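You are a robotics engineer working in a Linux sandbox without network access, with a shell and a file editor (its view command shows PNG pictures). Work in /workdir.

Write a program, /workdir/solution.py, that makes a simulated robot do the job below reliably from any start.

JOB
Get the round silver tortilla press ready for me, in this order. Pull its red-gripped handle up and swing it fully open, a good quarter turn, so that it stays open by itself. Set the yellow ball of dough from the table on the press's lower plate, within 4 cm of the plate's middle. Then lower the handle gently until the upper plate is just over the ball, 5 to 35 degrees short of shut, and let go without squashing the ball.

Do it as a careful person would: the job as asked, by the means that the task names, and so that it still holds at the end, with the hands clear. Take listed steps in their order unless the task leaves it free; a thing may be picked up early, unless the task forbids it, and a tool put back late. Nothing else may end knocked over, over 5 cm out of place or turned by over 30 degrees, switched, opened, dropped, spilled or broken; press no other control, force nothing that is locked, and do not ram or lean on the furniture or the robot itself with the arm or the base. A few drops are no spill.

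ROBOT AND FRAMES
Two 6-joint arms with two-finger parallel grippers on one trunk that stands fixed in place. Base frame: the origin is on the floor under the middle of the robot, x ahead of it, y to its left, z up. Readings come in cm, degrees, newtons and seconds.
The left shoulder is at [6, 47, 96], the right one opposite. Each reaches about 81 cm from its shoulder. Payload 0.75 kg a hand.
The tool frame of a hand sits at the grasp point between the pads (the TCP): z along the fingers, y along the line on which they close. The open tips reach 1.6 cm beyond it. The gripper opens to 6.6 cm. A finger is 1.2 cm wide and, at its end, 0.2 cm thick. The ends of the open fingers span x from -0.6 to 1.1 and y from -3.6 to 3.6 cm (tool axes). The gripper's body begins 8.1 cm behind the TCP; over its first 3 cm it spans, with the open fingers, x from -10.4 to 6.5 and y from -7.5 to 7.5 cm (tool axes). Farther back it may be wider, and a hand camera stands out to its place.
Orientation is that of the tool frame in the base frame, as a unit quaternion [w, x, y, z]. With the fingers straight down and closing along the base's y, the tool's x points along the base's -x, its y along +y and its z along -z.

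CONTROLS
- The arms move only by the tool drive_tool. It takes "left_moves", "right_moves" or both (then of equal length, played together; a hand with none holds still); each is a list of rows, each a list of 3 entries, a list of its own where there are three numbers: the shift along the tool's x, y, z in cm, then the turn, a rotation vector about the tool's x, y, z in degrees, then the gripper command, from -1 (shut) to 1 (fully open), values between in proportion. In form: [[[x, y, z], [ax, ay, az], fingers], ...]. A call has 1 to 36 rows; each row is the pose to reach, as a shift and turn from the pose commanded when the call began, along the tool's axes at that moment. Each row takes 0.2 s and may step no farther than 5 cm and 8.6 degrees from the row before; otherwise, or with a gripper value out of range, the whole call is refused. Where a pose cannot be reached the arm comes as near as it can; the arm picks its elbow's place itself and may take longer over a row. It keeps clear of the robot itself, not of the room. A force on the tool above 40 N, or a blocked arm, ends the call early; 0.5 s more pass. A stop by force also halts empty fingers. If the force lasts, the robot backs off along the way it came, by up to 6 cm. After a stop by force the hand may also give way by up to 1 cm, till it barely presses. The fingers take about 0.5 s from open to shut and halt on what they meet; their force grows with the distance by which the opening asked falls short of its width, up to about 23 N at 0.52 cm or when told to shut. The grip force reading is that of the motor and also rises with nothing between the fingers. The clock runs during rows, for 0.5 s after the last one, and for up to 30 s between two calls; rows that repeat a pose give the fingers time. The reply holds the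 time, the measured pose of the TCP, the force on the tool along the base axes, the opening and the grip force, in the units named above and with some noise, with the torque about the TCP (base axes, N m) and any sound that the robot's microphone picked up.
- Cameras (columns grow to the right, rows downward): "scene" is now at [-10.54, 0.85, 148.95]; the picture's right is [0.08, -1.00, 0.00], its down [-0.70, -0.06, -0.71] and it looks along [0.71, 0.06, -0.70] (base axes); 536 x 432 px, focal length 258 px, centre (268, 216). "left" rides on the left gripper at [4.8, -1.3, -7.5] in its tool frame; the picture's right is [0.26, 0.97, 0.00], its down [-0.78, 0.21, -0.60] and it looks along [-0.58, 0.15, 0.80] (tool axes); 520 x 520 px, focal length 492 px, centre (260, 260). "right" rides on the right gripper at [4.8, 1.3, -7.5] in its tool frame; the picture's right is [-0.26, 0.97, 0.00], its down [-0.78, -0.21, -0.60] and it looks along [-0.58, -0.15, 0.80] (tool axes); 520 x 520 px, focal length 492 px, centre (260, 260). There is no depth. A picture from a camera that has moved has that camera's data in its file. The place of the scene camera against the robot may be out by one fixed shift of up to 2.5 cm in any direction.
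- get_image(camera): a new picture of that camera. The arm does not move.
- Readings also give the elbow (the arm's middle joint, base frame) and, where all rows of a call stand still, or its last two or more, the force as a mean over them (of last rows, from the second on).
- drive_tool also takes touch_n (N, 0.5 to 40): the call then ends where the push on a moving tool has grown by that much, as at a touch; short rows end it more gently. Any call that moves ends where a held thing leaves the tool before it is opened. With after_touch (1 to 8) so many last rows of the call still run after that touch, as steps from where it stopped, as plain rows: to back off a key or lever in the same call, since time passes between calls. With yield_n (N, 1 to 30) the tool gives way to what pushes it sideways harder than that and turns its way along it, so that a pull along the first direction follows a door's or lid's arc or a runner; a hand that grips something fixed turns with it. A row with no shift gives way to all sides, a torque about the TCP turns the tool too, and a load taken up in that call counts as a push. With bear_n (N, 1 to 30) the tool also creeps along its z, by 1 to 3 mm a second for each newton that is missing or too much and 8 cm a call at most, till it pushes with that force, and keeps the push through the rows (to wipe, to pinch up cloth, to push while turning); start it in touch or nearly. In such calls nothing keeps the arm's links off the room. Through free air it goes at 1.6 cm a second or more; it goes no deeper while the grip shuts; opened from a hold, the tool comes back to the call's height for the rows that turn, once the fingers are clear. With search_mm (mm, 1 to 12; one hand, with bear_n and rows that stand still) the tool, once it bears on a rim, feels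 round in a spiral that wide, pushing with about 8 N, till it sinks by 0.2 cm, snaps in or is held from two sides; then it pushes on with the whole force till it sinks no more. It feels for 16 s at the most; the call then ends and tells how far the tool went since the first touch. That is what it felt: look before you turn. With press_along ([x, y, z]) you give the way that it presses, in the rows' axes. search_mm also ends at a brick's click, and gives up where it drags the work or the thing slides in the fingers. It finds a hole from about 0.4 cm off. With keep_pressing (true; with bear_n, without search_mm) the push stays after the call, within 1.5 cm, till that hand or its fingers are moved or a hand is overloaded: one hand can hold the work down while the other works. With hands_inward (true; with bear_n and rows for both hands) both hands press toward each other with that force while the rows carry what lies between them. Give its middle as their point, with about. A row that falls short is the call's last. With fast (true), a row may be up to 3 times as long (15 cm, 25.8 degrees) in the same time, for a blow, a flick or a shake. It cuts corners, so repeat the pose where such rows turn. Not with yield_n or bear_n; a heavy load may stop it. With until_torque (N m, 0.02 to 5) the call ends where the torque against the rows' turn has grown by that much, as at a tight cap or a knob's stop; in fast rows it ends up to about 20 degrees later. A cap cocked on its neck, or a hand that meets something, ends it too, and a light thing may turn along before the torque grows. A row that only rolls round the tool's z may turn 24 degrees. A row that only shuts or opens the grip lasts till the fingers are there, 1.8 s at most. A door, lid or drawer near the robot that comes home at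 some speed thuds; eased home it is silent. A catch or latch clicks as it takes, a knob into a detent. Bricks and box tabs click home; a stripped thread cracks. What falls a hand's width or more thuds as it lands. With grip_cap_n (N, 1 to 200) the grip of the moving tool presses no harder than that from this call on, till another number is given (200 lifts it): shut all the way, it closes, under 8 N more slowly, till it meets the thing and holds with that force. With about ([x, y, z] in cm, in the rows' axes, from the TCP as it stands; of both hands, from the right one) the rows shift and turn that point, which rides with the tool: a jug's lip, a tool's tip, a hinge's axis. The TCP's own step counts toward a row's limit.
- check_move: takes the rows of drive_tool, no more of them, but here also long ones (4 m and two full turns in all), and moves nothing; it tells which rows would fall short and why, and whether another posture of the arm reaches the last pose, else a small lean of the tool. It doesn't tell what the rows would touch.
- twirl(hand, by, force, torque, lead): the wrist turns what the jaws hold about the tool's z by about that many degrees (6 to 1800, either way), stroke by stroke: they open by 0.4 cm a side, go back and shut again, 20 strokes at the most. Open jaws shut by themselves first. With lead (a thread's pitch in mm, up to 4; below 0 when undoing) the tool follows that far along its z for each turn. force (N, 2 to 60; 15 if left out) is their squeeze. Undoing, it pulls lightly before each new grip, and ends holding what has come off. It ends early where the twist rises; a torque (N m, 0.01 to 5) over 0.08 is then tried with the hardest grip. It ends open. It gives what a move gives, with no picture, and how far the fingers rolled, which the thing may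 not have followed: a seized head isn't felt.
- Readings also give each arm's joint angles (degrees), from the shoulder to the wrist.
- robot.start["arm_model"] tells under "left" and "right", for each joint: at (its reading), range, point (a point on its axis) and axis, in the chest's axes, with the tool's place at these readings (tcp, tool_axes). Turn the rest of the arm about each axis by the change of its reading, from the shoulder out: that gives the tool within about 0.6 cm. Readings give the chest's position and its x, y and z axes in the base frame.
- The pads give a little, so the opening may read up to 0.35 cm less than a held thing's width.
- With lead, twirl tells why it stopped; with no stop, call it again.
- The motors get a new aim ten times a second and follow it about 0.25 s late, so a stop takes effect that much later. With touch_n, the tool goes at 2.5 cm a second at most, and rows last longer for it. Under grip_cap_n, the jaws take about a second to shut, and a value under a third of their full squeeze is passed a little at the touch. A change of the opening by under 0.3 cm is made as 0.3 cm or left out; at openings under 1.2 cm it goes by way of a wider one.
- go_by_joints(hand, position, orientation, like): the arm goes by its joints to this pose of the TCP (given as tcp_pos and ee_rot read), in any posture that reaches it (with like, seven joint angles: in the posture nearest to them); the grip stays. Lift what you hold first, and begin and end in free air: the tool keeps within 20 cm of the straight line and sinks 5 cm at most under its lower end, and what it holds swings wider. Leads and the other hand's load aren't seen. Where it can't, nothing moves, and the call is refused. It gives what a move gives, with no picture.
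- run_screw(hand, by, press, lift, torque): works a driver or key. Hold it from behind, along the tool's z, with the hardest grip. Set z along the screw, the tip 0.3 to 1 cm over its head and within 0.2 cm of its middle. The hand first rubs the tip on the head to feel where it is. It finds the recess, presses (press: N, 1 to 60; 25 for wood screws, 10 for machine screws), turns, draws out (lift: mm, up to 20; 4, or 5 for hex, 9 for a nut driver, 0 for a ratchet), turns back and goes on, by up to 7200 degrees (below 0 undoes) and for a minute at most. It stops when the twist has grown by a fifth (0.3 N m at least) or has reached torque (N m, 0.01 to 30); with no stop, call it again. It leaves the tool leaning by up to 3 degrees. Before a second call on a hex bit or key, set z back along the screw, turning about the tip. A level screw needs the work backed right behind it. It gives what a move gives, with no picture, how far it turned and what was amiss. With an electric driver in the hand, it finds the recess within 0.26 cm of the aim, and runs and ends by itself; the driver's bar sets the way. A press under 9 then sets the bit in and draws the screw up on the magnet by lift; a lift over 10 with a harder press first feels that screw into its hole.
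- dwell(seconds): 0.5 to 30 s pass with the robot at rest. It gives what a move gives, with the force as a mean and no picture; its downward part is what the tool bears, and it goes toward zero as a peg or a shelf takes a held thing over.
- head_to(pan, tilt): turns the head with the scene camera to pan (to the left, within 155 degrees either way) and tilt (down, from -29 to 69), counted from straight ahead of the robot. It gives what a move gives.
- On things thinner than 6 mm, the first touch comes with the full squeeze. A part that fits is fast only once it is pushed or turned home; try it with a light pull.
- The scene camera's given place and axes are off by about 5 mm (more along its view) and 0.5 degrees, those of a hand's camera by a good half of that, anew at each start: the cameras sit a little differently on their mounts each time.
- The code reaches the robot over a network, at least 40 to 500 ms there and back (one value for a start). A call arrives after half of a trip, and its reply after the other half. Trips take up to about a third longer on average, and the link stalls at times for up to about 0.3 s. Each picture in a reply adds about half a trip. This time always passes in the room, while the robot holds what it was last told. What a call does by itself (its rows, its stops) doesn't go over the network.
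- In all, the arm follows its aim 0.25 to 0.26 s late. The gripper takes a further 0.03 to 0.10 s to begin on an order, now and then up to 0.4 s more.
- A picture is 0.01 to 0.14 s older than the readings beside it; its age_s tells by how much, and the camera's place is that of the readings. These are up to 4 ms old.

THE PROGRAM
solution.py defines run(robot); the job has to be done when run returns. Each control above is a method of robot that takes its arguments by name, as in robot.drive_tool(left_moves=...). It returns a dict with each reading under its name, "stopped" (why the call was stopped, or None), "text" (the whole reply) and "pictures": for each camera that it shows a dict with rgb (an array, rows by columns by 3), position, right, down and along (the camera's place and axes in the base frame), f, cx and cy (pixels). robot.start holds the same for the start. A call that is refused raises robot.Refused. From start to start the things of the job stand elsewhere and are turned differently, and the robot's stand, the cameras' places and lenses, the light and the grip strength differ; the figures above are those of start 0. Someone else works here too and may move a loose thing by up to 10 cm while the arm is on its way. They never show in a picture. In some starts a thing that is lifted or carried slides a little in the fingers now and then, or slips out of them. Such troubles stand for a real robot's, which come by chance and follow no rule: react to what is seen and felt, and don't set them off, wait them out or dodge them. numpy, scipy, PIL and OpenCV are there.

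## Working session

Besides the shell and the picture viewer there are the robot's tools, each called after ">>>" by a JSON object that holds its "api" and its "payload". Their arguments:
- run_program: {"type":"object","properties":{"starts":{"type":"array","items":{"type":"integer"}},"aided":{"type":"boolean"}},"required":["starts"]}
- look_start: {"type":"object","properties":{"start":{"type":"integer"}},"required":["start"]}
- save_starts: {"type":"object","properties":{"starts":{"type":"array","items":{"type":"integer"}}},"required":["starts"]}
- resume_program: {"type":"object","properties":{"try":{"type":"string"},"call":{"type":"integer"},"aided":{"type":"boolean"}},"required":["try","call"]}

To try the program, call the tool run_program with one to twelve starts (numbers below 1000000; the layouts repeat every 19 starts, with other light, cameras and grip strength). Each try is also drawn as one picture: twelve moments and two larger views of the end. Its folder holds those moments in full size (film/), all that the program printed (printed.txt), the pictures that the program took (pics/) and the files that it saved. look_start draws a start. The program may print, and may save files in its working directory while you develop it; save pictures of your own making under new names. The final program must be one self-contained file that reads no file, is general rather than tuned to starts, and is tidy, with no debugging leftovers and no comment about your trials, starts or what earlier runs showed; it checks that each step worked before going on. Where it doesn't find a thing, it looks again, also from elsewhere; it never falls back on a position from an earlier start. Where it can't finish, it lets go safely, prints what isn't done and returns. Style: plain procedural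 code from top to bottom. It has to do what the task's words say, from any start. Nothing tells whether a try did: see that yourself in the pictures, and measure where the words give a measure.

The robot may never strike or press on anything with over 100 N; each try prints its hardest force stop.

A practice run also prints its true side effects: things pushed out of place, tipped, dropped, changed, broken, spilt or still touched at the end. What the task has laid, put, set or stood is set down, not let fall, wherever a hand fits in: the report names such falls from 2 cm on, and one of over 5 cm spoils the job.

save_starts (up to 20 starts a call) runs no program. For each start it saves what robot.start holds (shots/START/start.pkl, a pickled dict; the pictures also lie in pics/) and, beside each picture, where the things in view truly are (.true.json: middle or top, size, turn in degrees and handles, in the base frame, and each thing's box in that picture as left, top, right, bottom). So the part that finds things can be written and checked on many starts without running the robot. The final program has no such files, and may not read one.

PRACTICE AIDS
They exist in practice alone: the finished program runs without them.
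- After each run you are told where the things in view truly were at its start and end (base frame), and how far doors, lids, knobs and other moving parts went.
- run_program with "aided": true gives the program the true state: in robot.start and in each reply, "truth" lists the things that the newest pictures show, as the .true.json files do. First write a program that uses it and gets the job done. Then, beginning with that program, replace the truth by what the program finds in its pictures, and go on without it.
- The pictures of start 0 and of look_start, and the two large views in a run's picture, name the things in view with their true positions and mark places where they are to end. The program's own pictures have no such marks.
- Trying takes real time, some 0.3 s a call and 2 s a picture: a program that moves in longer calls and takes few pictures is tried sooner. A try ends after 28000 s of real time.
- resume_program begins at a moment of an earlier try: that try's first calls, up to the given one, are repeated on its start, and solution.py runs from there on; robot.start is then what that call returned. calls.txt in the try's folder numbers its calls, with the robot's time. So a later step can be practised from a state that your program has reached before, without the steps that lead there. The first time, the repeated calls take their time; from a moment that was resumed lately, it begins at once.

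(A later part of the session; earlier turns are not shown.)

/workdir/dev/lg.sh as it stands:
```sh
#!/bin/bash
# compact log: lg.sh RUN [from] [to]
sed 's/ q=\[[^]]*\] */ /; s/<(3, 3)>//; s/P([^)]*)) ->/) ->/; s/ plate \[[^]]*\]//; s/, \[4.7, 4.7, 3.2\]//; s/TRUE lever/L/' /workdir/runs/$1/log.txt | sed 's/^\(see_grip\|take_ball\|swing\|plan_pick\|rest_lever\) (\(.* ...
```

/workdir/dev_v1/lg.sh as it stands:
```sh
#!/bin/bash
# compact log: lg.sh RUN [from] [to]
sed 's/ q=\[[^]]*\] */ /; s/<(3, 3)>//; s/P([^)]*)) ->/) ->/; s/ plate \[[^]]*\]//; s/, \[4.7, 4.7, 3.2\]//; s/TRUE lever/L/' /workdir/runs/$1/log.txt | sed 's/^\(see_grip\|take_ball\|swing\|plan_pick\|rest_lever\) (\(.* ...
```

```bash
cd /workdir/dev; sed -i "s/sed -n \"\${2:-1}/sed \"s\/ \\\\['stops so far[^]]*\\\\]\/\/; s\/(the readings are from after the stop)\/\/\" | sed -n \"\${2:-1}/" lg.sh; ./lg.sh 012_start9 1 125 190
```

```text
camera_error ([27.67, 8.77, 116.7]  left 6.60) -> [-0.23, 0.06, 0.21]
camera_error ([26.73, -11.2, 116.79]  right 6.60) -> [0.08, 0.12, 0.46]
   #1 t=3.9 left n=16 p=[29.19, 45.07, 110.61] F=[11.9, -2.1, 9.5] w=6.6 g=0.1 
travel ( left [29.0, 45.0, 110.0]  ) -> True
   #2 t=7.6 right n=15 p=[29.38, -45.0, 110.46] F=[10.6, 1.5, 9.1] w=6.6 g=0.0 
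travel ( right [29.0, -45.0, 110.0]  ) -> True
   #3 head_to {'pan': 0, 'tilt': 52}
   #4 pic scene | L (-0.0, [48.0, -15.3, 80.0], [48.0, 11.0, 83.3]) ball ([43.6, -39.2, 77.6], 0)
find_press (None) -> P([50.02, -5.3, 76.0] yaw 1.0 ang 0.0 0.86)
choose_stroke ( 105.00 ()) -> (right (22.50 -20.00 0.00 -2.70 0.00) 105.00)
   #5 t=14.7 right n=22 p=[45.11, 4.35, 93.41] F=[-14.0, -18.6, -1.9] w=6.6 g=0.0 
   #6 t=15.6 right n=2 p=[46.01, 6.86, 92.62] F=[-15.9, -22.3, -1.2] w=6.6 g=0.0 
travel ( right [46.05, 7.15, 91.92]  ) -> True
   #7 pic right | L (-0.0, [48.0, -15.3, 80.0], [48.0, 11.0, 83.3]) ball ([43.6, -39.2, 77.6], 0)
see_grip ( right  3.00) -> [48.46, 11.06, 81.91]
choose_stroke ( 105.00 ((right (22.50 -20.00 0.00 -2.70 0.00) 0.50))) -> (right (22.50 -20.00 0.00 -2.70 0.00) 105.00)
   #8 t=17.4 right n=3 p=[44.99, 7.47, 90.98] F=[8.5, 12.3, 3.9] w=6.6 g=0.0 
travel ( right [44.76, 7.51, 90.53]  ) -> True
   #9 pic right | L (-0.0, [48.0, -15.3, 80.0], [48.0, 11.0, 83.3]) ball ([43.6, -39.2, 77.6], 0)
see_grip ( right  3.00) -> [48.75, 10.8, 81.36]
   #10 t=19.7 right n=8 p=[47.25, 6.87, 84.45] F=[-10.9, -13.1, 3.1] w=6.6 g=0.1 
   #11 t=20.4 right n=1 p=[47.42, 6.8, 83.68] F=[-17.1, -21.7, 2.1] w=6.6 g=0.0 
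settle ( right [47.49, 6.87, 83.94]  0.50) -> True
   #12 pic right | L (-0.0, [48.0, -15.3, 80.0], [48.0, 11.0, 83.3]) ball ([43.6, -39.2, 77.6], 0)
see_grip ( right  1.00) -> [48.71, 10.52, 82.64]
   #13 t=21.9 right n=4 p=[49.0, 8.52, 81.55] F=[-20.1, -26.6, 2.9] w=6.6 g=0.0 
settle ( right [49.1, 8.34, 81.39]  0.30) -> True
   #14 t=23.9 right n=6 p=[49.04, 8.59, 81.41] F=[-14.3, -15.6, 3.2] w=1.96 g=32.6 
take_grip ( right (22.50 -20.00 0.00 -2.70 0.00)) -> P([48.98, -5.48, 75.34] yaw 1.0 ang 0.0 [])
   #15 t=25.0 right n=22 p=[49.0, 8.5, 81.78] F=[-21.4, -24.5, 0.8] w=1.94 g=32.6 stopped in row 3 (right hand): the force on the tool passed its limit at 40 N ; the commanded pose is now th
   #16 t=26.4 right n=22 p=[49.04, 8.46, 82.1] F=[-20.5, -24.4, 1.4] w=1.94 g=32.7 stopped in row 5 (right hand): the force on the tool passed its limit at 40 N ; the commanded pose is now t
   #17 t=27.9 right n=22 p=[49.0, 8.39, 82.4] F=[-18.2, -21.6, 1.6] w=1.94 g=33.2 stopped in row 5 (right hand): the force on the tool passed its limit at 40 N ; the commanded pose is now th
swing ( right  (22.50 -20.00 0.00 -2.70 0.00) 98.00 2.50) -> False
   #18 pic scene | L (2.2, [48.0, -15.3, 80.0], [48.0, 10.8, 84.3]) ball None
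find_press (P([50.02, -5.3, 76.0] yaw 1.0 ang 0.0 0.86) 0.40) -> P([48.61, -5.2, 76.0] yaw 0.3 ang 4.7 0.75)
stand_lever ( right P([48.98, -5.48, 75.34] yaw 1.0 ang 2.2 []) (22.50 -20.00 0.00 -2.70 0.00) 105.00) -> False
   #19 t=29.3 right n=1 p=[48.99, 8.46, 81.83] F=[-21.1, -25.1, 1.8] w=1.94 g=33.2
swing ( right  (22.50 -20.00 0.00 -2.70 0.00) 1.00 2.00) -> True
   #20 t=30.3 right n=2 p=[48.96, 8.46, 81.9] F=[-24.2, -29.0, 0.2] w=1.94 g=33.2
   #21 t=32.3 right n=6 p=[49.12, 8.5, 82.18] F=[-16.7, -20.2, 1.0] w=6.6 g=0.0
   #22 t=34.2 right n=7 p=[46.43, 4.92, 85.98] F=[16.6, 22.0, -4.5] w=6.6 g=0.1
   #23 t=39.2 right n=22 p=[30.09, -43.16, 109.81] F=[11.8, 2.1, 6.8] w=6.6 g=0.1
   #24 t=40.0 right n=1 p=[29.4, -44.67, 110.45] F=[9.7, 2.4, 4.6] w=6.6 g=0.1
travel ( right [29.0, -45.0, 110.0]  ) -> True
   #25 pic scene | L (-0.0, [48.0, -15.3, 80.0], [48.0, 11.0, 83.3]) ball ([43.6, -39.2, 77.6], 0)
find_press () -> P([50.03, -5.33, 76.0] yaw 1.2 ang 0.0 0.87)
choose_stroke ( 105.00 ((right (22.50 -20.00 0.00 -2.70 0.00) -1.50))) -> (right (22.50 -20.00 180.00 -2.70 0.00) 105.00)
   #26 t=46.0 right n=22 p=[46.19, -0.2, 88.45] F=[-12.6, -14.9, 1.4] w=6.6 g=0.1
travel ( right [46.17, -0.06, 87.52]  ) -> True
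   #27 pic right | L (-0.0, [48.0, -15.3, 80.0], [48.0, 11.0, 83.3]) ball ([43.6, -39.2, 77.6], 0)
see_grip ( right  3.00) -> [49.3, 12.69, 82.68]
choose_stroke ( 105.00 ((right (22.50 -20.00 0.00 -2.70 0.00) -1.50) (right (22.50 -20.00 180.00 -2.70 0.00) 0.50))) -> (right (22.50 -25.00 180.00 -2.70 0.00) 105.00)
   #28 t=47.6 right n=3 p=[46.87, 1.74, 87.76] F=[-13.7, -14.4, 2.9] w=6.6 g=0.0
travel ( right [47.05, 1.67, 86.9]  ) -> True
   #29 pic right | L (-0.0, [48.0, -15.3, 80.0], [48.0, 11.0, 83.3]) ball ([43.6, -39.2, 77.6], 0)
see_grip ( right  3.00) -> [49.24, 12.12, 82.89]
   #30 t=49.8 right n=7 p=[48.46, 7.02, 84.9] F=[-17.6, -20.8, 1.2] w=6.6 g=0.1
settle ( right [48.21, 7.08, 84.82]  0.50) -> True
   #31 pic right | L (-0.0, [48.0, -15.3, 80.0], [48.0, 11.0, 83.3]) ball ([43.6, -39.2, 77.6], 0)
see_grip ( right  1.00) -> [48.73, 11.1, 83.14]
   #32 t=51.3 right n=4 p=[49.26, 8.99, 81.83] F=[-20.2, -25.6, 3.7] w=6.6 g=0.0
settle ( right [49.11, 9.0, 81.94]  0.30) -> True
   #33 t=53.9 right n=6 p=[49.1, 9.1, 81.64] F=[2.8, 4.1, 5.3] w=1.97 g=32.9
take_grip ( right (22.50 -25.00 180.00 -2.70 0.00)) -> P([49.05, -4.9, 75.84] yaw 1.2 ang 0.0 [])
   #34 t=55.1 right n=22 p=[49.05, 8.99, 82.28] F=[-20.0, -22.4, 1.8] w=1.94 g=33.3 stopped in row 4 (right hand): the force on the tool passed its limit at 40 N ; the commanded pose is now 
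   #35 t=56.5 right n=22 p=[49.05, 8.89, 82.95] F=[-18.6, -19.4, 1.1] w=1.94 g=32.4 stopped in row 4 (right hand): the force on the tool passed its limit at 40 N ; the commanded pose is now 
   #36 t=57.8 right n=22 p=[49.07, 8.83, 83.32] F=[-18.9, -19.9, 1.7] w=1.94 g=32.9 stopped in row 4 (right hand): the force on the tool passed its limit at 40 N ; the commanded pose is now 
swing ( right  (22.50 -25.00 180.00 -2.70 0.00) 98.00 2.50) -> False
   #37 pic scene | L (3.7, [48.0, -15.3, 80.0], [47.9, 10.7, 85.0]) ball ([43.6, -39.2, 77.6], 0)
find_press (P([50.03, -5.33, 76.0] yaw 1.2 ang 0.0 0.87) 0.40) -> P([49.08, -5.41, 76.0] yaw -0.8 ang 0.0 0.76)
stand_lever ( right P([49.05, -4.9, 75.84] yaw 1.2 ang 3.2 []) (22.50 -25.00 180.00 -2.70 0.00) 105.00) -> False
   #38 t=59.4 right n=2 p=[49.01, 8.98, 82.34] F=[-20.7, -24.3, 2.6] w=1.94 g=32.9
swing ( right  (22.50 -25.00 180.00 -2.70 0.00) 1.00 2.00) -> True
   #39 t=60.4 right n=2 p=[48.99, 8.99, 82.32] F=[-14.4, -17.2, -0.8] w=1.94 g=33.0
   #40 t=62.4 right n=6 p=[49.08, 8.95, 82.46] F=[-8.7, -11.3, 0.8] w=6.6 g=0.0 ['heard: thud', 'stops so far: 6, the hardest at 40 N']
   #41 t=64.5 right n=8 p=[46.59, 4.82, 86.11] F=[16.2, 19.1, -5.5] w=6.6 g=0.1
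   #42 t=69.5 right n=22 p=[29.99, -43.52, 109.58] F=[11.5, 2.5, 5.6] w=6.6 g=0.1
   #43 t=70.3 right n=1 p=[29.23, -45.04, 110.15] F=[7.4, 1.5, 0.0] w=6.6 g=0.0
travel ( right [29.0, -45.0, 110.0]  ) -> True
   #44 pic scene | L (-0.0, [48.0, -15.3, 80.0], [47.9, 11.0, 83.3]) ball ([43.6, -39.2, 77.6], 0)
find_press () -> P([50.04, -5.39, 76.0] yaw 1.0 ang 0.0 0.86)
choose_stroke ( 105.00 ((right (22.50 -20.00 0.00 -2.70 0.00) -1.50) (right (22.50 -25.00 180.00 -2.70 0.00) -1.50))) -> (right (22.50 -25.00 0.00 0.00 0.00) 105.00)
   #45 t=76.3 right n=22 p=[43.75, 5.14, 94.0] F=[-14.6, -20.1, -1.6] w=6.6 g=0.1
   #46 t=77.4 right n=3 p=[45.04, 9.13, 92.93] F=[-16.1, -22.5, -0.4] w=6.6 g=0.1
travel ( right [45.03, 9.29, 92.08]  ) -> True
   #47 pic right | L (-0.0, [48.0, -15.3, 80.0], [47.9, 11.0, 83.3]) ball ([43.6, -39.2, 77.6], 0)
see_grip ( right  3.00) -> [48.38, 10.95, 82.06]
   #48 t=79.9 right n=9 p=[47.14, 9.73, 85.19] F=[-12.8, -15.3, 2.0] w=6.6 g=0.0
settle ( right [47.11, 9.4, 84.97]  0.50) -> True
   #49 pic right | L (-0.0, [48.0, -15.3, 80.0], [47.9, 11.0, 83.3]) ball ([43.6, -39.2, 77.6], 0)
see_grip ( right  1.00) -> [48.59, 10.35, 82.41]
   #50 t=81.7 right n=5 p=[48.84, 10.93, 81.43] F=[-21.6, -28.2, 2.2] w=6.6 g=0.0
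settle ( right [48.93, 10.91, 81.66]  0.30) -> True
   #51 t=83.8 right n=6 p=[49.01, 10.93, 81.53] F=[-4.6, -3.8, 2.8] w=1.9 g=33.5
take_grip ( right (22.50 -25.00 0.00 0.00 0.00)) -> P([48.88, -5.64, 75.11] yaw 1.0 ang 0.0 [])
   #52 t=84.9 right n=22 p=[48.84, 10.84, 81.82] F=[-24.0, -30.6, 1.8] w=1.87 g=33.1 stopped in row 3 (right hand): the force on the tool passed its limit at 40 N ; the commanded pose is now
   #53 t=86.3 right n=22 p=[48.88, 10.8, 82.14] F=[-23.6, -26.2, 0.7] w=1.87 g=32.7 stopped in row 4 (right hand): the force on the tool passed its limit at 40 N ; the commanded pose is now 
   #54 t=87.8 right n=22 p=[48.79, 10.68, 82.79] F=[-21.7, -25.3, 1.8] w=1.87 g=33.2 stopped in row 5 (right hand): the force on the tool passed its limit at 40 N ; the commanded pose is now
swing ( right  (22.50 -25.00 0.00 0.00 0.00) 98.00 2.50) -> False
   #55 pic scene | L (2.6, [48.0, -15.4, 80.0], [47.5, 10.7, 84.5]) ball None
find_press (P([50.04, -5.39, 76.0] yaw 1.0 ang 0.0 0.86) 0.40) -> P([48.41, -5.11, 76.0] yaw 2.2 ang 5.2 0.66)
stand_lever ( right P([48.88, -5.64, 75.11] yaw 1.0 ang 2.5 []) (22.50 -25.00 0.00 0.00 0.00) 105.00) -> False
   #56 t=89.1 right n=1 p=[48.75, 10.76, 82.12] F=[-22.7, -28.4, 1.5] w=1.87 g=33.1
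swing ( right  (22.50 -25.00 0.00 0.00 0.00) 1.00 2.00) -> True
   #57 t=90.0 right n=2 p=[48.74, 10.75, 82.15] F=[-17.8, -22.5, -0.2] w=1.87 g=33.3
   #58 t=92.0 right n=6 p=[48.76, 10.94, 82.72] F=[-5.7, -6.5, 1.4] w=6.58 g=0.1
   #59 t=94.1 right n=8 p=[46.48, 6.64, 85.95] F=[17.5, 22.0, -4.5] w=6.58 g=0.1
   #60 t=99.2 right n=22 p=[31.11, -41.93, 108.97] F=[11.4, 1.9, 6.4] w=6.58 g=0.0
   #61 t=100.1 right n=2 p=[29.5, -44.94, 110.24] F=[11.9, 0.8, 8.2] w=6.58 g=0.0
travel ( right [29.0, -45.0, 110.0]  ) -> True
   #62 pic scene | L (-0.0, [48.0, -15.4, 80.0], [47.5, 10.9, 83.3]) ball ([43.6, -39.2, 77.6], 0)
find_press () -> P([49.77, -5.51, 76.0] yaw 1.6 ang 0.0 0.85)
choose_stroke ( 105.00 ((right (22.50 -20.00 0.00 -2.70 0.00) -1.50) (right (22.50 -25.00 180.00 -2.70 0.00) -1.50) (right (22.50 -25.00 0.00 0.00 0.00) -1.50))) -> (right (22.50 -20.00 180.
   #63 t=106.2 right n=22 p=[45.78, 2.06, 88.59] F=[-12.5, -16.6, 1.1] w=6.58 g=0.0
travel ( right [45.67, 2.33, 87.74]  ) -> True
   #64 pic right | L (-0.0, [48.0, -15.4, 80.0], [47.5, 10.9, 83.3]) ball ([43.6, -39.2, 77.6], 0)
see_grip ( right  3.00) -> [48.65, 12.16, 82.62]
choose_stroke ( 105.00 ((right (22.50 -20.00 0.00 -2.70 0.00) -1.50) (right (22.50 -25.00 180.00 -2.70 0.00) -1.50) (right (22.50 -25.00 0.00 0.00 0.00) -1.50) (right (22.50 -20.00 180.00 0.
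   #65 t=111.7 right n=22 p=[29.23, -45.11, 110.28] F=[8.1, 0.4, 0.2] w=6.58 g=0.1
travel ( right [29.0, -45.0, 110.0]  ) -> True
   #66 t=116.7 left n=22 p=[40.3, 19.33, 91.11] F=[2.6, -3.9, 6.0] w=6.6 g=0.0
   #67 t=117.9 left n=3 p=[40.54, 16.02, 88.0] F=[0.6, -4.1, 4.8] w=6.6 g=0.1
travel ( left [40.58, 16.09, 86.66]  ) -> True
   #68 pic left | L (-0.0, [48.0, -15.4, 80.0], [47.5, 10.9, 83.3]) ball ([43.6, -39.2, 77.6], 0)
see_grip ( left  3.00) -> [48.55, 8.86, 82.34]
```

```bash
cd /workdir/runs; grep -n "^   #\(1[0-9]\|2[012]\|3[2-9]\) t" 012_start9/log.txt | cut -c1-330; echo; for r in 012_start19 012_start3 012_start8; do grep -A3 "^take_grip" $r/log.txt | cut -c1-200; done; sed -n 1,30p 012_start9/calls.txt
```

```text
21:   #10 t=19.7 right n=8 p=[47.25, 6.87, 84.45] F=[-10.9, -13.1, 3.1] w=6.6 g=0.1 q=[52.1, 52.0, 0.0, 56.2, 2.5, 34.8, 137.3]  
22:   #11 t=20.4 right n=1 p=[47.42, 6.8, 83.68] F=[-17.1, -21.7, 2.1] w=6.6 g=0.0 q=[52.1, 53.0, 0.0, 55.7, 2.0, 34.6, 137.9]  
26:   #13 t=21.9 right n=4 p=[49.0, 8.52, 81.55] F=[-20.1, -26.6, 2.9] w=6.6 g=0.0 q=[51.9, 61.2, 0.0, 43.8, 2.0, 37.8, 137.7]  
28:   #14 t=23.9 right n=6 p=[49.04, 8.59, 81.41] F=[-14.3, -15.6, 3.2] w=1.96 g=32.6 q=[51.7, 61.6, 0.0, 43.2, 3.0, 37.9, 138.1]  
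30:   #15 t=25.0 right n=22 p=[49.0, 8.5, 81.78] F=[-21.4, -24.5, 0.8] w=1.94 g=32.6 q=[51.1, 59.9, 0.0, 46.8, 7.1, 34.5, 134.9] stopped in row 3 (right hand): the force on the tool passed its limit at 40 N (the readings are from after the stop); the commanded pose is now the measured one ['stops so far: 1, the hardest at 40 N',
31:   #16 t=26.4 right n=22 p=[49.04, 8.46, 82.1] F=[-20.5, -24.4, 1.4] w=1.94 g=32.7 q=[51.0, 58.7, 0.0, 49.4, 8.2, 31.7, 134.0] stopped in row 5 (right hand): the force on the tool passed its limit at 40 N (the readings are from after the stop); the commanded pose is now the measured one ['stops so far: 2, the hardest at 40 N'
32:   #17 t=27.9 right n=22 p=[49.0, 8.39, 82.4] F=[-18.2, -21.6, 1.6] w=1.94 g=33.2 q=[50.9, 58.2, 0.0, 49.6, 8.4, 32.1, 134.0] stopped in row 5 (right hand): the force on the tool passed its limit at 40 N (the readings are from after the stop); the commanded pose is now the measured one ['stops so far: 3, the hardest at 40 N',
37:   #19 t=29.3 right n=1 p=[48.99, 8.46, 81.83] F=[-21.1, -25.1, 1.8] w=1.94 g=33.2 q=[51.3, 59.5, 0.0, 47.8, 6.0, 33.5, 135.9]  ['stops so far: 3, the hardest at 40 N']
39:   #20 t=30.3 right n=2 p=[48.96, 8.46, 81.9] F=[-24.2, -29.0, 0.2] w=1.94 g=33.2 q=[51.3, 59.7, 0.0, 46.8, 5.7, 34.8, 136.2]  ['stops so far: 3, the hardest at 40 N']
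40:   #21 t=32.3 right n=6 p=[49.12, 8.5, 82.18] F=[-16.7, -20.2, 1.0] w=6.6 g=0.0 q=[51.4, 59.8, 0.0, 46.2, 4.8, 35.3, 136.5]  ['stops so far: 3, the hardest at 40 N']
41:   #22 t=34.2 right n=7 p=[46.43, 4.92, 85.98] F=[16.6, 22.0, -4.5] w=6.6 g=0.1 q=[51.1, 45.8, 0.0, 65.4, 5.9, 31.4, 135.0]  ['stops so far: 3, the hardest at 40 N']
61:   #32 t=51.3 right n=4 p=[49.26, 8.99, 81.83] F=[-20.2, -25.6, 3.7] w=6.6 g=0.0 q=[50.8, 60.5, 0.0, 46.4, 10.0, 32.8, -49.8]  ['stops so far: 3, the hardest at 40 N']
63:   #33 t=53.9 right n=6 p=[49.1, 9.1, 81.64] F=[2.8, 4.1, 5.3] w=1.97 g=32.9 q=[50.9, 60.9, 0.0, 45.7, 10.0, 33.6, -48.7]  ['stops so far: 3, the hardest at 40 N']
65:   #34 t=55.1 right n=22 p=[49.05, 8.99, 82.28] F=[-20.0, -22.4, 1.8] w=1.94 g=33.3 q=[50.1, 58.5, 0.0, 50.9, 17.4, 28.4, -54.9] stopped in row 4 (right hand): the force on the tool passed its limit at 40 N (the readings are from after the stop); the commanded pose is now the measured one ['stops so far: 4, the hardest at 40 
66:   #35 t=56.5 right n=22 p=[49.05, 8.89, 82.95] F=[-18.6, -19.4, 1.1] w=1.94 g=32.4 q=[49.9, 57.3, 0.0, 52.3, 19.0, 27.5, -55.8] stopped in row 4 (right hand): the force on the tool passed its limit at 40 N (the readings are from after the stop); the commanded pose is now the measured one ['stops so far: 5, the hardest at 40 
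67:   #36 t=57.8 right n=22 p=[49.07, 8.83, 83.32] F=[-18.9, -19.9, 1.7] w=1.94 g=32.9 q=[49.7, 56.5, 0.0, 53.7, 21.9, 26.4, -58.4] stopped in row 4 (right hand): the force on the tool passed its limit at 40 N (the readings are from after the stop); the commanded pose is now the measured one ['stops so far: 6, the hardest at 40 
72:   #38 t=59.4 right n=2 p=[49.01, 8.98, 82.34] F=[-20.7, -24.3, 2.6] w=1.94 g=32.9 q=[50.2, 58.4, 0.0, 50.9, 16.9, 28.6, -54.2]  ['stops so far: 6, the hardest at 40 N']
74:   #39 t=60.4 right n=2 p=[48.99, 8.99, 82.32] F=[-14.4, -17.2, -0.8] w=1.94 g=33.0 q=[50.2, 58.6, 0.0, 50.4, 16.4, 29.3, -53.8]  ['stops so far: 6, the hardest at 40 N']

take_grip ( left (60.00 5.00 0.00 2.00 70.00)) -> P([44.26, 0.02, 75.48] yaw 0.0 ang 0.0 [])
   #13 t=31.6 left n=22 p=[45.55, 3.78, 104.67] F=[-5.2, 15.4, -2.4] w=1.87 g=9.9 q=[64.2, 27.1, 0.0, 91.5, -104.4, 60.1, -31.2]  
   #14 t=34.4 left n=10 p=[45.32, -8.64, 108.33] F=[-9.1, 20.4, -3.1] w=1.91 g=11.7 q=[63.5, 33.2, 0.0, 72.2, -106.5, 32.9, -65.1]  
swing ( left P([44.26, 0.02, 75.48] yaw 0.0 ang 79.0 []) (60.00 5.00 0.00 2.00 70.00) 79.00 2.50) -> True
--
take_grip ( right (90.00 10.00 0.00 0.00 0.00)) -> P([42.01, 0.92, 76.07] yaw 13.7 ang 89.4 [])
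   #36 t=76.6 right n=4 p=[47.03, -15.08, 106.22] F=[-3.7, 6.3, 6.5] w=2.07 g=33.2 q=[49.8, 5.8, 0.0, 116.6, -120.7, 38.8, -33.7]  
swing ( right P([42.01, 0.92, 76.07] yaw 13.7 ang 98.0 []) (90.00 10.00 0.00 0.00 0.00) 98.00 2.50) -> True
   #37 pic scene | TRUE lever (93.0, [43.1, -10.3, 80.2], [43.8, -14.9, 106.3]) plate [43.1, 0.0, 79.0] ball ([50.5, -34.7, 77.6], [4.7, 4.7, 3.2], 0)
--
take_grip ( right (82.50 -10.00 180.00 2.00 20.00)) -> P([42.49, -0.89, 77.53] yaw 8.0 ang 101.3 [])
   #136 t=267.2 right n=22 p=[44.55, -0.28, 108.21] F=[0.7, -16.4, 2.5] w=1.87 g=10.5 q=[66.8, 33.4, 0.0, 82.9, -114.1, 69.2, 100.2]  
   #137 t=269.4 right n=7 p=[44.07, 5.56, 105.19] F=[3.5, -14.0, 5.1] w=1.87 g=11.1 q=[68.8, 41.8, 0.0, 72.1, -113.5, 63.9, 84.9]  
swing ( right P([42.49, -0.89, 77.53] yaw 8.0 ang 44.0 []) (82.50 -10.00 180.00 2.00 20.00) 44.00 2.00) -> True
take_grip ( left (45.00 15.00 0.00 2.00 70.00)) -> P([33.1, -1.09, 75.35] yaw -0.6 ang 0.0 [])
   #10 t=24.7 left n=22 p=[34.23, 2.68, 104.46] F=[-3.8, 18.5, -4.4] w=1.95 g=10.1 q=[78.3, 23.8, 0.0, 86.4, -76.1, 74.5, -46.7]  
   #11 t=27.4 left n=10 p=[34.31, -9.37, 107.98] F=[-4.3, 23.2, -4.3] w=1.89 g=9.4 q=[79.0, 34.4, 0.0, 63.9, -77.8, 60.5, -87.5]  
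swing ( left P([33.1, -1.09, 75.35] yaw -0.6 ang 79.0 []) (45.00 15.00 0.00 2.00 70.00) 79.00 2.50) -> True
--
take_grip ( right (67.50 0.00 0.00 0.00 0.00)) -> P([34.34, -0.23, 74.3] yaw -1.2 ang 81.9 [])
   #31 t=66.0 right n=7 p=[35.07, -16.58, 104.5] F=[3.6, 12.4, 0.7] w=1.85 g=21.1 q=[65.9, 2.3, 0.0, 139.6, -131.4, 70.2, -10.7]  
swing ( right P([34.34, -0.23, 74.3] yaw -1.2 ang 98.0 []) (67.50 0.00 0.00 0.00 0.00) 98.00 2.50) -> True
   #32 pic scene | TRUE lever (97.3, [33.0, -10.3, 80.0], [33.0, -16.9, 105.7]) plate [33.0, 0.0, 78.8] ball ([41.1, -18.2, 77.6], [4.7, 4.7, 3.2], 0)
--
take_grip ( right (52.50 5.00 0.00 -1.30 20.00)) -> P([34.34, -0.58, 74.51] yaw -0.7 ang 103.8 [])
   #117 t=231.2 right n=22 p=[34.95, -0.9, 101.3] F=[-7.8, -17.6, -2.8] w=1.99 g=10.3 q=[74.3, 18.8, 0.0, 104.1, -98.5, 51.3, -78.0]  
   #118 t=233.5 right n=8 p=[34.95, 5.08, 97.54] F=[-6.8, -18.5, -1.2] w=1.95 g=10.4 q=[75.5, 30.1, 0.0, 87.5, -83.9, 49.0, -105.5]  
swing ( right P([34.34, -0.58, 74.51] yaw -0.7 ang 44.0 []) (52.50 5.00 0.00 -1.30 20.00) 44.00 2.00) -> True
take_grip ( left (60.00 5.00 0.00 2.00 40.00)) -> P([43.65, 3.9, 75.37] yaw 1.3 ang 0.0 [])
   #12 t=26.3 left n=22 p=[44.6, 7.6, 104.39] F=[-7.4, 16.5, -2.6] w=1.9 g=10.2 q=[65.6, 27.0, 0.0, 87.2, -87.7, 71.2, -42.8]  
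   #13 t=28.9 left n=10 p=[44.85, -4.46, 107.83] F=[-11.4, 23.3, -4.8] w=1.86 g=8.9 q=[69.2, 40.4, 0.0, 59.7, -88.9, 64.5, -81.4]  
swing ( left P([43.65, 3.9, 75.37] yaw 1.3 ang 79.0 []) (60.00 5.00 0.00 2.00 40.00) 79.00 2.50) -> True
--
take_grip ( right (67.50 0.00 0.00 0.00 0.00)) -> P([43.0, 7.56, 76.18] yaw -0.1 ang 87.8 [])
   #34 t=68.6 right n=5 p=[44.01, -8.68, 106.01] F=[2.9, 8.5, 3.0] w=1.86 g=33.1 q=[57.7, 15.9, 0.0, 114.9, -136.6, 58.0, -18.2]  
swing ( right P([43.0, 7.56, 76.18] yaw -0.1 ang 98.0 []) (67.50 0.00 0.00 0.00 0.00) 98.00 2.50) -> True
   #35 pic scene | TRUE lever (96.1, [43.0, -5.3, 80.0], [43.0, -11.4, 105.8]) plate [43.0, 5.0, 78.8] ball ([48.3, -12.0, 77.6], [4.7, 4.7, 3.2], 0)
--
take_grip ( left (90.00 5.00 0.00 0.00 40.00)) -> P([42.57, 4.9, 76.12] yaw 0.6 ang 104.7 [])
   #102 t=191.8 left n=22 p=[43.99, 3.65, 104.41] F=[10.9, -12.6, -3.2] w=1.94 g=7.6 q=[60.4, 21.1, 0.0, 106.2, -131.8, 51.4, -20.5]  
   #103 t=194.3 left n=9 p=[43.77, 10.82, 100.73] F=[8.6, -7.4, -2.0] w=1.98 g=11.1 q=[59.4, 20.8, 0.0, 117.2, -128.4, 64.5, 2.3]  
swing ( left P([42.57, 4.9, 76.12] yaw 0.6 ang 44.0 []) (90.00 5.00 0.00 0.00 40.00) 44.00 2.00) -> True
1 3.9 s drive_tool
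2 7.6 s drive_tool
3 8.7 s head_to
4 8.7 s get_image
5 14.7 s drive_tool
6 15.6 s drive_tool
7 15.7 s get_image
8 17.4 s drive_tool
9 17.4 s get_image
10 19.7 s drive_tool
11 20.4 s drive_tool
12 20.5 s get_image
13 21.9 s drive_tool
14 23.9 s drive_tool
15 25.0 s drive_tool
16 26.4 s drive_tool
17 27.9 s drive_tool
18 28.0 s get_image
19 29.3 s drive_tool
20 30.3 s drive_tool
21 32.3 s drive_tool
22 34.2 s drive_tool
23 39.2 s drive_tool
24 40.0 s drive_tool
25 40.0 s get_image
26 46.0 s drive_tool
27 46.0 s get_image
28 47.6 s drive_tool
29 47.7 s get_image
30 49.8 s drive_tool
```

```bash
cd /workdir/dev && wc -l p*.py devtail.py && cat p1_base.py
```

```text
  222 p1_base.py
  301 p2_vision.py
  163 p3_plan.py
  169 p4_move.py
  298 p5_steps.py
   31 pk.py
   69 devtail.py
 1253 total
"""Open the tortilla press, set the dough ball on its plate and lower the handle onto it.

Lengths are in cm and angles in degrees. The scene camera gives the rough places and checks
each step; the hand cameras guide the last centimetres of each grasp.
"""
import itertools
from types import SimpleNamespace

import cv2
import numpy as np
from scipy.ndimage import map_coordinates
from scipy.optimize import least_squares
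from scipy.spatial.transform import Rotation

# The press in its own frame: origin on the table under the plate's middle, x along the hinge,
# y toward the handle. The parts of the lever are given as they lie when it is shut.
TABLE_Z = 76.0
BASE = np.array([[-8.5, -12.8, 0.0], [8.5, 12.4, 1.1]])
PLATE_RADIUS = 8.5
PLATE_Z = 2.8
LID_Z = 4.2
PIVOT = np.array([0.0, -10.3, 4.0])
GRIP = np.array([0.0, 16.0, 7.3])
GRIP_SLOPE = 9.5
GRIP_LENGTH = 9.0
GRIP_RADIUS = 1.28
FULLY_OPEN = 105.0
STAYS_UP = 86.0

# The ball has a flat top and bottom and is widest at its middle.
BALL_RADIUS = 2.35
BALL_END_RADIUS = 1.77
BALL_HALF_HEIGHT = 1.6

# The robot. SIDE is the sign of an arm's y, and BODY holds balls (x, y, z, radius) that cover
# an open hand in its tool frame.
SIDE = {"left": 1, "right": -1}
UPPER_ARM = np.hypot(6.0, 30.0)
UPPER_ARM_BEND = np.arctan2(6.0, 30.0)
FOREARM = 30.0
HAND_LENGTH = 19.97
JAW_SPAN = 6.6
BODY = np.array(
    [(0, y * 3.4, 1.2, 0.5) for y in (-1, 1)]
    + [(0, y * 4.0, -1.5, 1.3) for y in (-1, 1)]
    + [(x * 1.2, y * 4.7, -5.0, 1.5) for x in (-1, 1) for y in (-1, 1)]
    + [(0, y, -9.0, 2.4) for y in (-6, -3, 0, 3, 6)]
    + [(4.8, y, -8.5, 2.0) for y in (-1.0, 1.0)]
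    + [(x, 0, -11.5, 2.6) for x in (-5.0, -9.2)]
    + [(0, 0, z, 3.5) for z in (-13, -17, -20)])
DOWN = np.diag([-1.0, 1.0, -1.0])

# Where a thing lies in the tool frame while the hand camera looks at it, and once it is held.
GRIP_LOOKS = np.array([[-4.0, 0.0, 10.0], [-0.5, 0.0, 4.5]])
GRIP_HELD = np.array([0.0, 0.0, -1.0])
BALL_LOOKS = np.array([[-5.0, 0.0, 12.0], [-1.0, 0.0, 5.5], [0.3, 0.0, 2.4]])
BALL_HELD = np.array([0.3, 0.0, 0.8])
TABLE_LOOK = np.array([-12.0, -2.5, 30.0])

BALL_SQUEEZE = 4.0
RETREAT = 7.0
SAG = np.array([0.1, 0.0, 0.7])
HEAD_VIEWS = [(0, 52), (-14, 46), (14, 58), (-25, 60), (0, 36), (28, 48), (0, 68)]
SEARCH_SPOTS = [(0, -19, 0), (0, -34, 0), (0, -2, 0), (-10, -20, 0), (10, -26, 0), (0, 12, 0)]


class NotDone(Exception):
    """A step that could not be finished."""


# ---------------------------------------------------------------- geometry

def turn(axis, degrees):
    """Rotation matrices about one axis, for an angle or an array of angles."""
    angle = np.radians(np.asarray(degrees, float))
    i = "xyz".index(axis)
    j, k = (i + 1) % 3, (i + 2) % 3
    rot = np.zeros(angle.shape + (3, 3))
    rot[..., i, i] = 1.0
    rot[..., j, j] = rot[..., k, k] = np.cos(angle)
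    rot[..., k, j] = np.sin(angle)
    rot[..., j, k] = -np.sin(angle)
    return rot


def rotate(rot, vector):
    return (rot @ np.asarray(vector, float)[..., None])[..., 0]


def inverse(rot):
    return np.swapaxes(rot, -1, -2)


def norm(vector):
    return np.linalg.norm(vector, axis=-1)


def as_vector(rot):
    return Rotation.from_matrix(rot).as_rotvec(degrees=True)


def as_matrix(vector):
    return Rotation.from_rotvec(vector, degrees=True).as_matrix()


def ring(radius, z, count=32):
    angle = np.linspace(0, 2 * np.pi, count, endpoint=False)
    return np.c_[radius * np.cos(angle), radius * np.sin(angle), np.full(count, z)]


def swung(points, angle):
    """Points of the lever, in the press's frame, when it is opened by this angle."""
    return PIVOT + rotate(turn("x", angle), np.asarray(points) - PIVOT)


def from_press(press, points):
    return press.origin + rotate(turn("z", press.yaw), points)


def to_press(press, points):
    return (points - press.origin) @ turn("z", press.yaw)


def grip_axes(press, angle):
    """The grip's axes in the base frame; y runs along it to its free end."""
    return turn("z", press.yaw) @ turn("x", np.asarray(angle) + GRIP_SLOPE)


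# ---------------------------------------------------------------- the arm as a model

def shoulder(hand):
    return np.array([6.0, 47.0 * SIDE[hand], 96.0])


def forward(hand, joints):
    """The tool's place and axes for six joint angles."""
    pan, lift, bend, roll, pitch, spin = np.moveaxis(joints, -1, 0)
    sign = -SIDE[hand]
    upper = turn("z", sign * pan) @ turn("y", lift)
    fore = upper @ turn("y", bend)
    rot = fore @ turn("z", sign * roll) @ turn("y", pitch) @ turn("z", sign * spin)
    wrist = shoulder(hand) + upper @ [6.0, 0.0, 30.0] + FOREARM * fore[..., 2]
    return wrist + HAND_LENGTH * rot[..., 2], rot


def posture(hand, pos, rot):
    """Joint angles for a tool pose, with the wrist's and the elbow's places."""
    wrist = pos - HAND_LENGTH * rot[..., 2]
    x, y, z = np.moveaxis(wrist - shoulder(hand), -1, 0)
    span = np.clip(np.sqrt(x * x + y * y + z * z), 5.0, UPPER_ARM + FOREARM - 1e-3)
    pan, slope = np.degrees(np.arctan2(y, x)), np.arctan2(np.hypot(x, y), z)
    at_shoulder = np.arccos((UPPER_ARM ** 2 + span ** 2 - FOREARM ** 2) / (2 * UPPER_ARM * span))
    at_wrist = np.arccos((FOREARM ** 2 + span ** 2 - UPPER_ARM ** 2) / (2 * FOREARM * span))
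    lift = np.degrees(slope - at_shoulder - UPPER_ARM_BEND)
    fore_slope = np.degrees(slope + at_wrist)
    fore = turn("z", pan) @ turn("y", fore_slope)
    rest = inverse(fore) @ rot
    roll = np.degrees(np.arctan2(rest[..., 1, 2], rest[..., 0, 2]))
    pitch = np.degrees(np.arccos(np.clip(rest[..., 2, 2], -1, 1)))
    spin = np.degrees(np.arctan2(rest[..., 2, 1], -rest[..., 2, 0]))
    sign = -SIDE[hand]
    joints = np.stack([sign * pan, lift, fore_slope - lift, sign * roll, pitch, sign * spin], -1)
    return joints, wrist, wrist - FOREARM * fore[..., 2]


def ease(hand, pos, rot):
    """How easily the arm follows a path (last axis), in cm or the like; below 0 it can't."""
    joints, wrist, _ = posture(hand, pos, rot)
    _, lift, bend, roll, pitch, spin = np.moveaxis(joints, -1, 0)
    margins = [59.8 - norm(wrist - shoulder(hand)), (69 - lift) / 2.5, (165 - bend) / 4,
               (pitch - 12) / 4, (124 - pitch) / 3, (170 - abs(roll)) / 6, (170 - abs(spin)) / 6]
    jump = abs(np.diff(joints, axis=-2)).max(axis=(-1, -2), initial=0)
    return np.where(jump > 100, -9.0, np.min(margins, axis=(0, -1)))


def box_distance(points, low, high):
    return norm(np.maximum(np.maximum(np.asarray(low) - points, points - np.asarray(high)), 0))


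def disc_distance(points, low, high):
    outside = np.maximum(norm(points[..., :2]) - PLATE_RADIUS, 0)
    return np.hypot(outside, np.maximum(np.maximum(low - points[..., 2], points[..., 2] - high), 0))


def press_distance(local, angle):
    """Distance of points in the press's frame from the press without its handle."""
    lever = (local - PIVOT) @ turn("x", angle) + PIVOT
    return np.min([box_distance(local, *BASE), disc_distance(local, 0, PLATE_Z),
                   box_distance(local, [-4.2, -11.8, 0], [4.2, -8.8, 7.0]),
                   disc_distance(lever, PLATE_Z, LID_Z + 0.2),
                   box_distance(lever, [-2.2, -11.0, 4.0], [2.2, 6.0, 5.6])], axis=0)


def clearance(hand, pos, rot, press, angle, purpose):
    """Free space round hand and forearm at each pose.

    At the "handle" the fingers may be at the handle, and at the "ball" their tips may be near the
    table. To "carry" adds the ball. On "travel" the hand also keeps above what stands behind the press.
    """
    _, wrist, elbow = posture(hand, pos, rot)
    body = np.vstack([BODY, [*BALL_HELD, BALL_RADIUS]]) if purpose == "carry" else BODY
    forearm = wrist[..., None, :] + np.linspace(0.2, 1, 5)[:, None] * (elbow - wrist)[..., None, :]
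    points = np.concatenate([pos[..., None, :] + body[:, :3] @ inverse(rot), forearm], axis=-2)
    radii = np.r_[body[:, 3], np.full(5, 3.5)]
    local = to_press(press, points)
    gaps = [local[..., 2], press_distance(local, angle), box_distance(points, [-50, -80, 0], [18, 80, 84])]
    if purpose != "handle":
        along = ((local - PIVOT) @ turn("x", angle) + PIVOT - GRIP) @ turn("x", GRIP_SLOPE)
        gaps.append(box_distance(along, [0, -10, 0], [0, GRIP_LENGTH / 2, 0]) - GRIP_RADIUS)
    if purpose == "travel":
        behind = points - press.origin
        gaps.append(box_distance(behind, [15, -99, 0], [99, 99, 11]))
        gaps.append(box_distance(behind, [27, -99, 0], [99, 99, 45]))
    gaps = np.array(gaps) - radii
    if purpose == "ball":
        gaps[0, ..., :4] += 3.0
        gaps[1, ..., :4] = 2 * gaps[1, ..., :4] + 0.8
    if purpose == "carry":
        gaps[:2, ..., [0, 1, len(BODY)]] += 1.0
    return gaps.min(axis=(0, -1))
```

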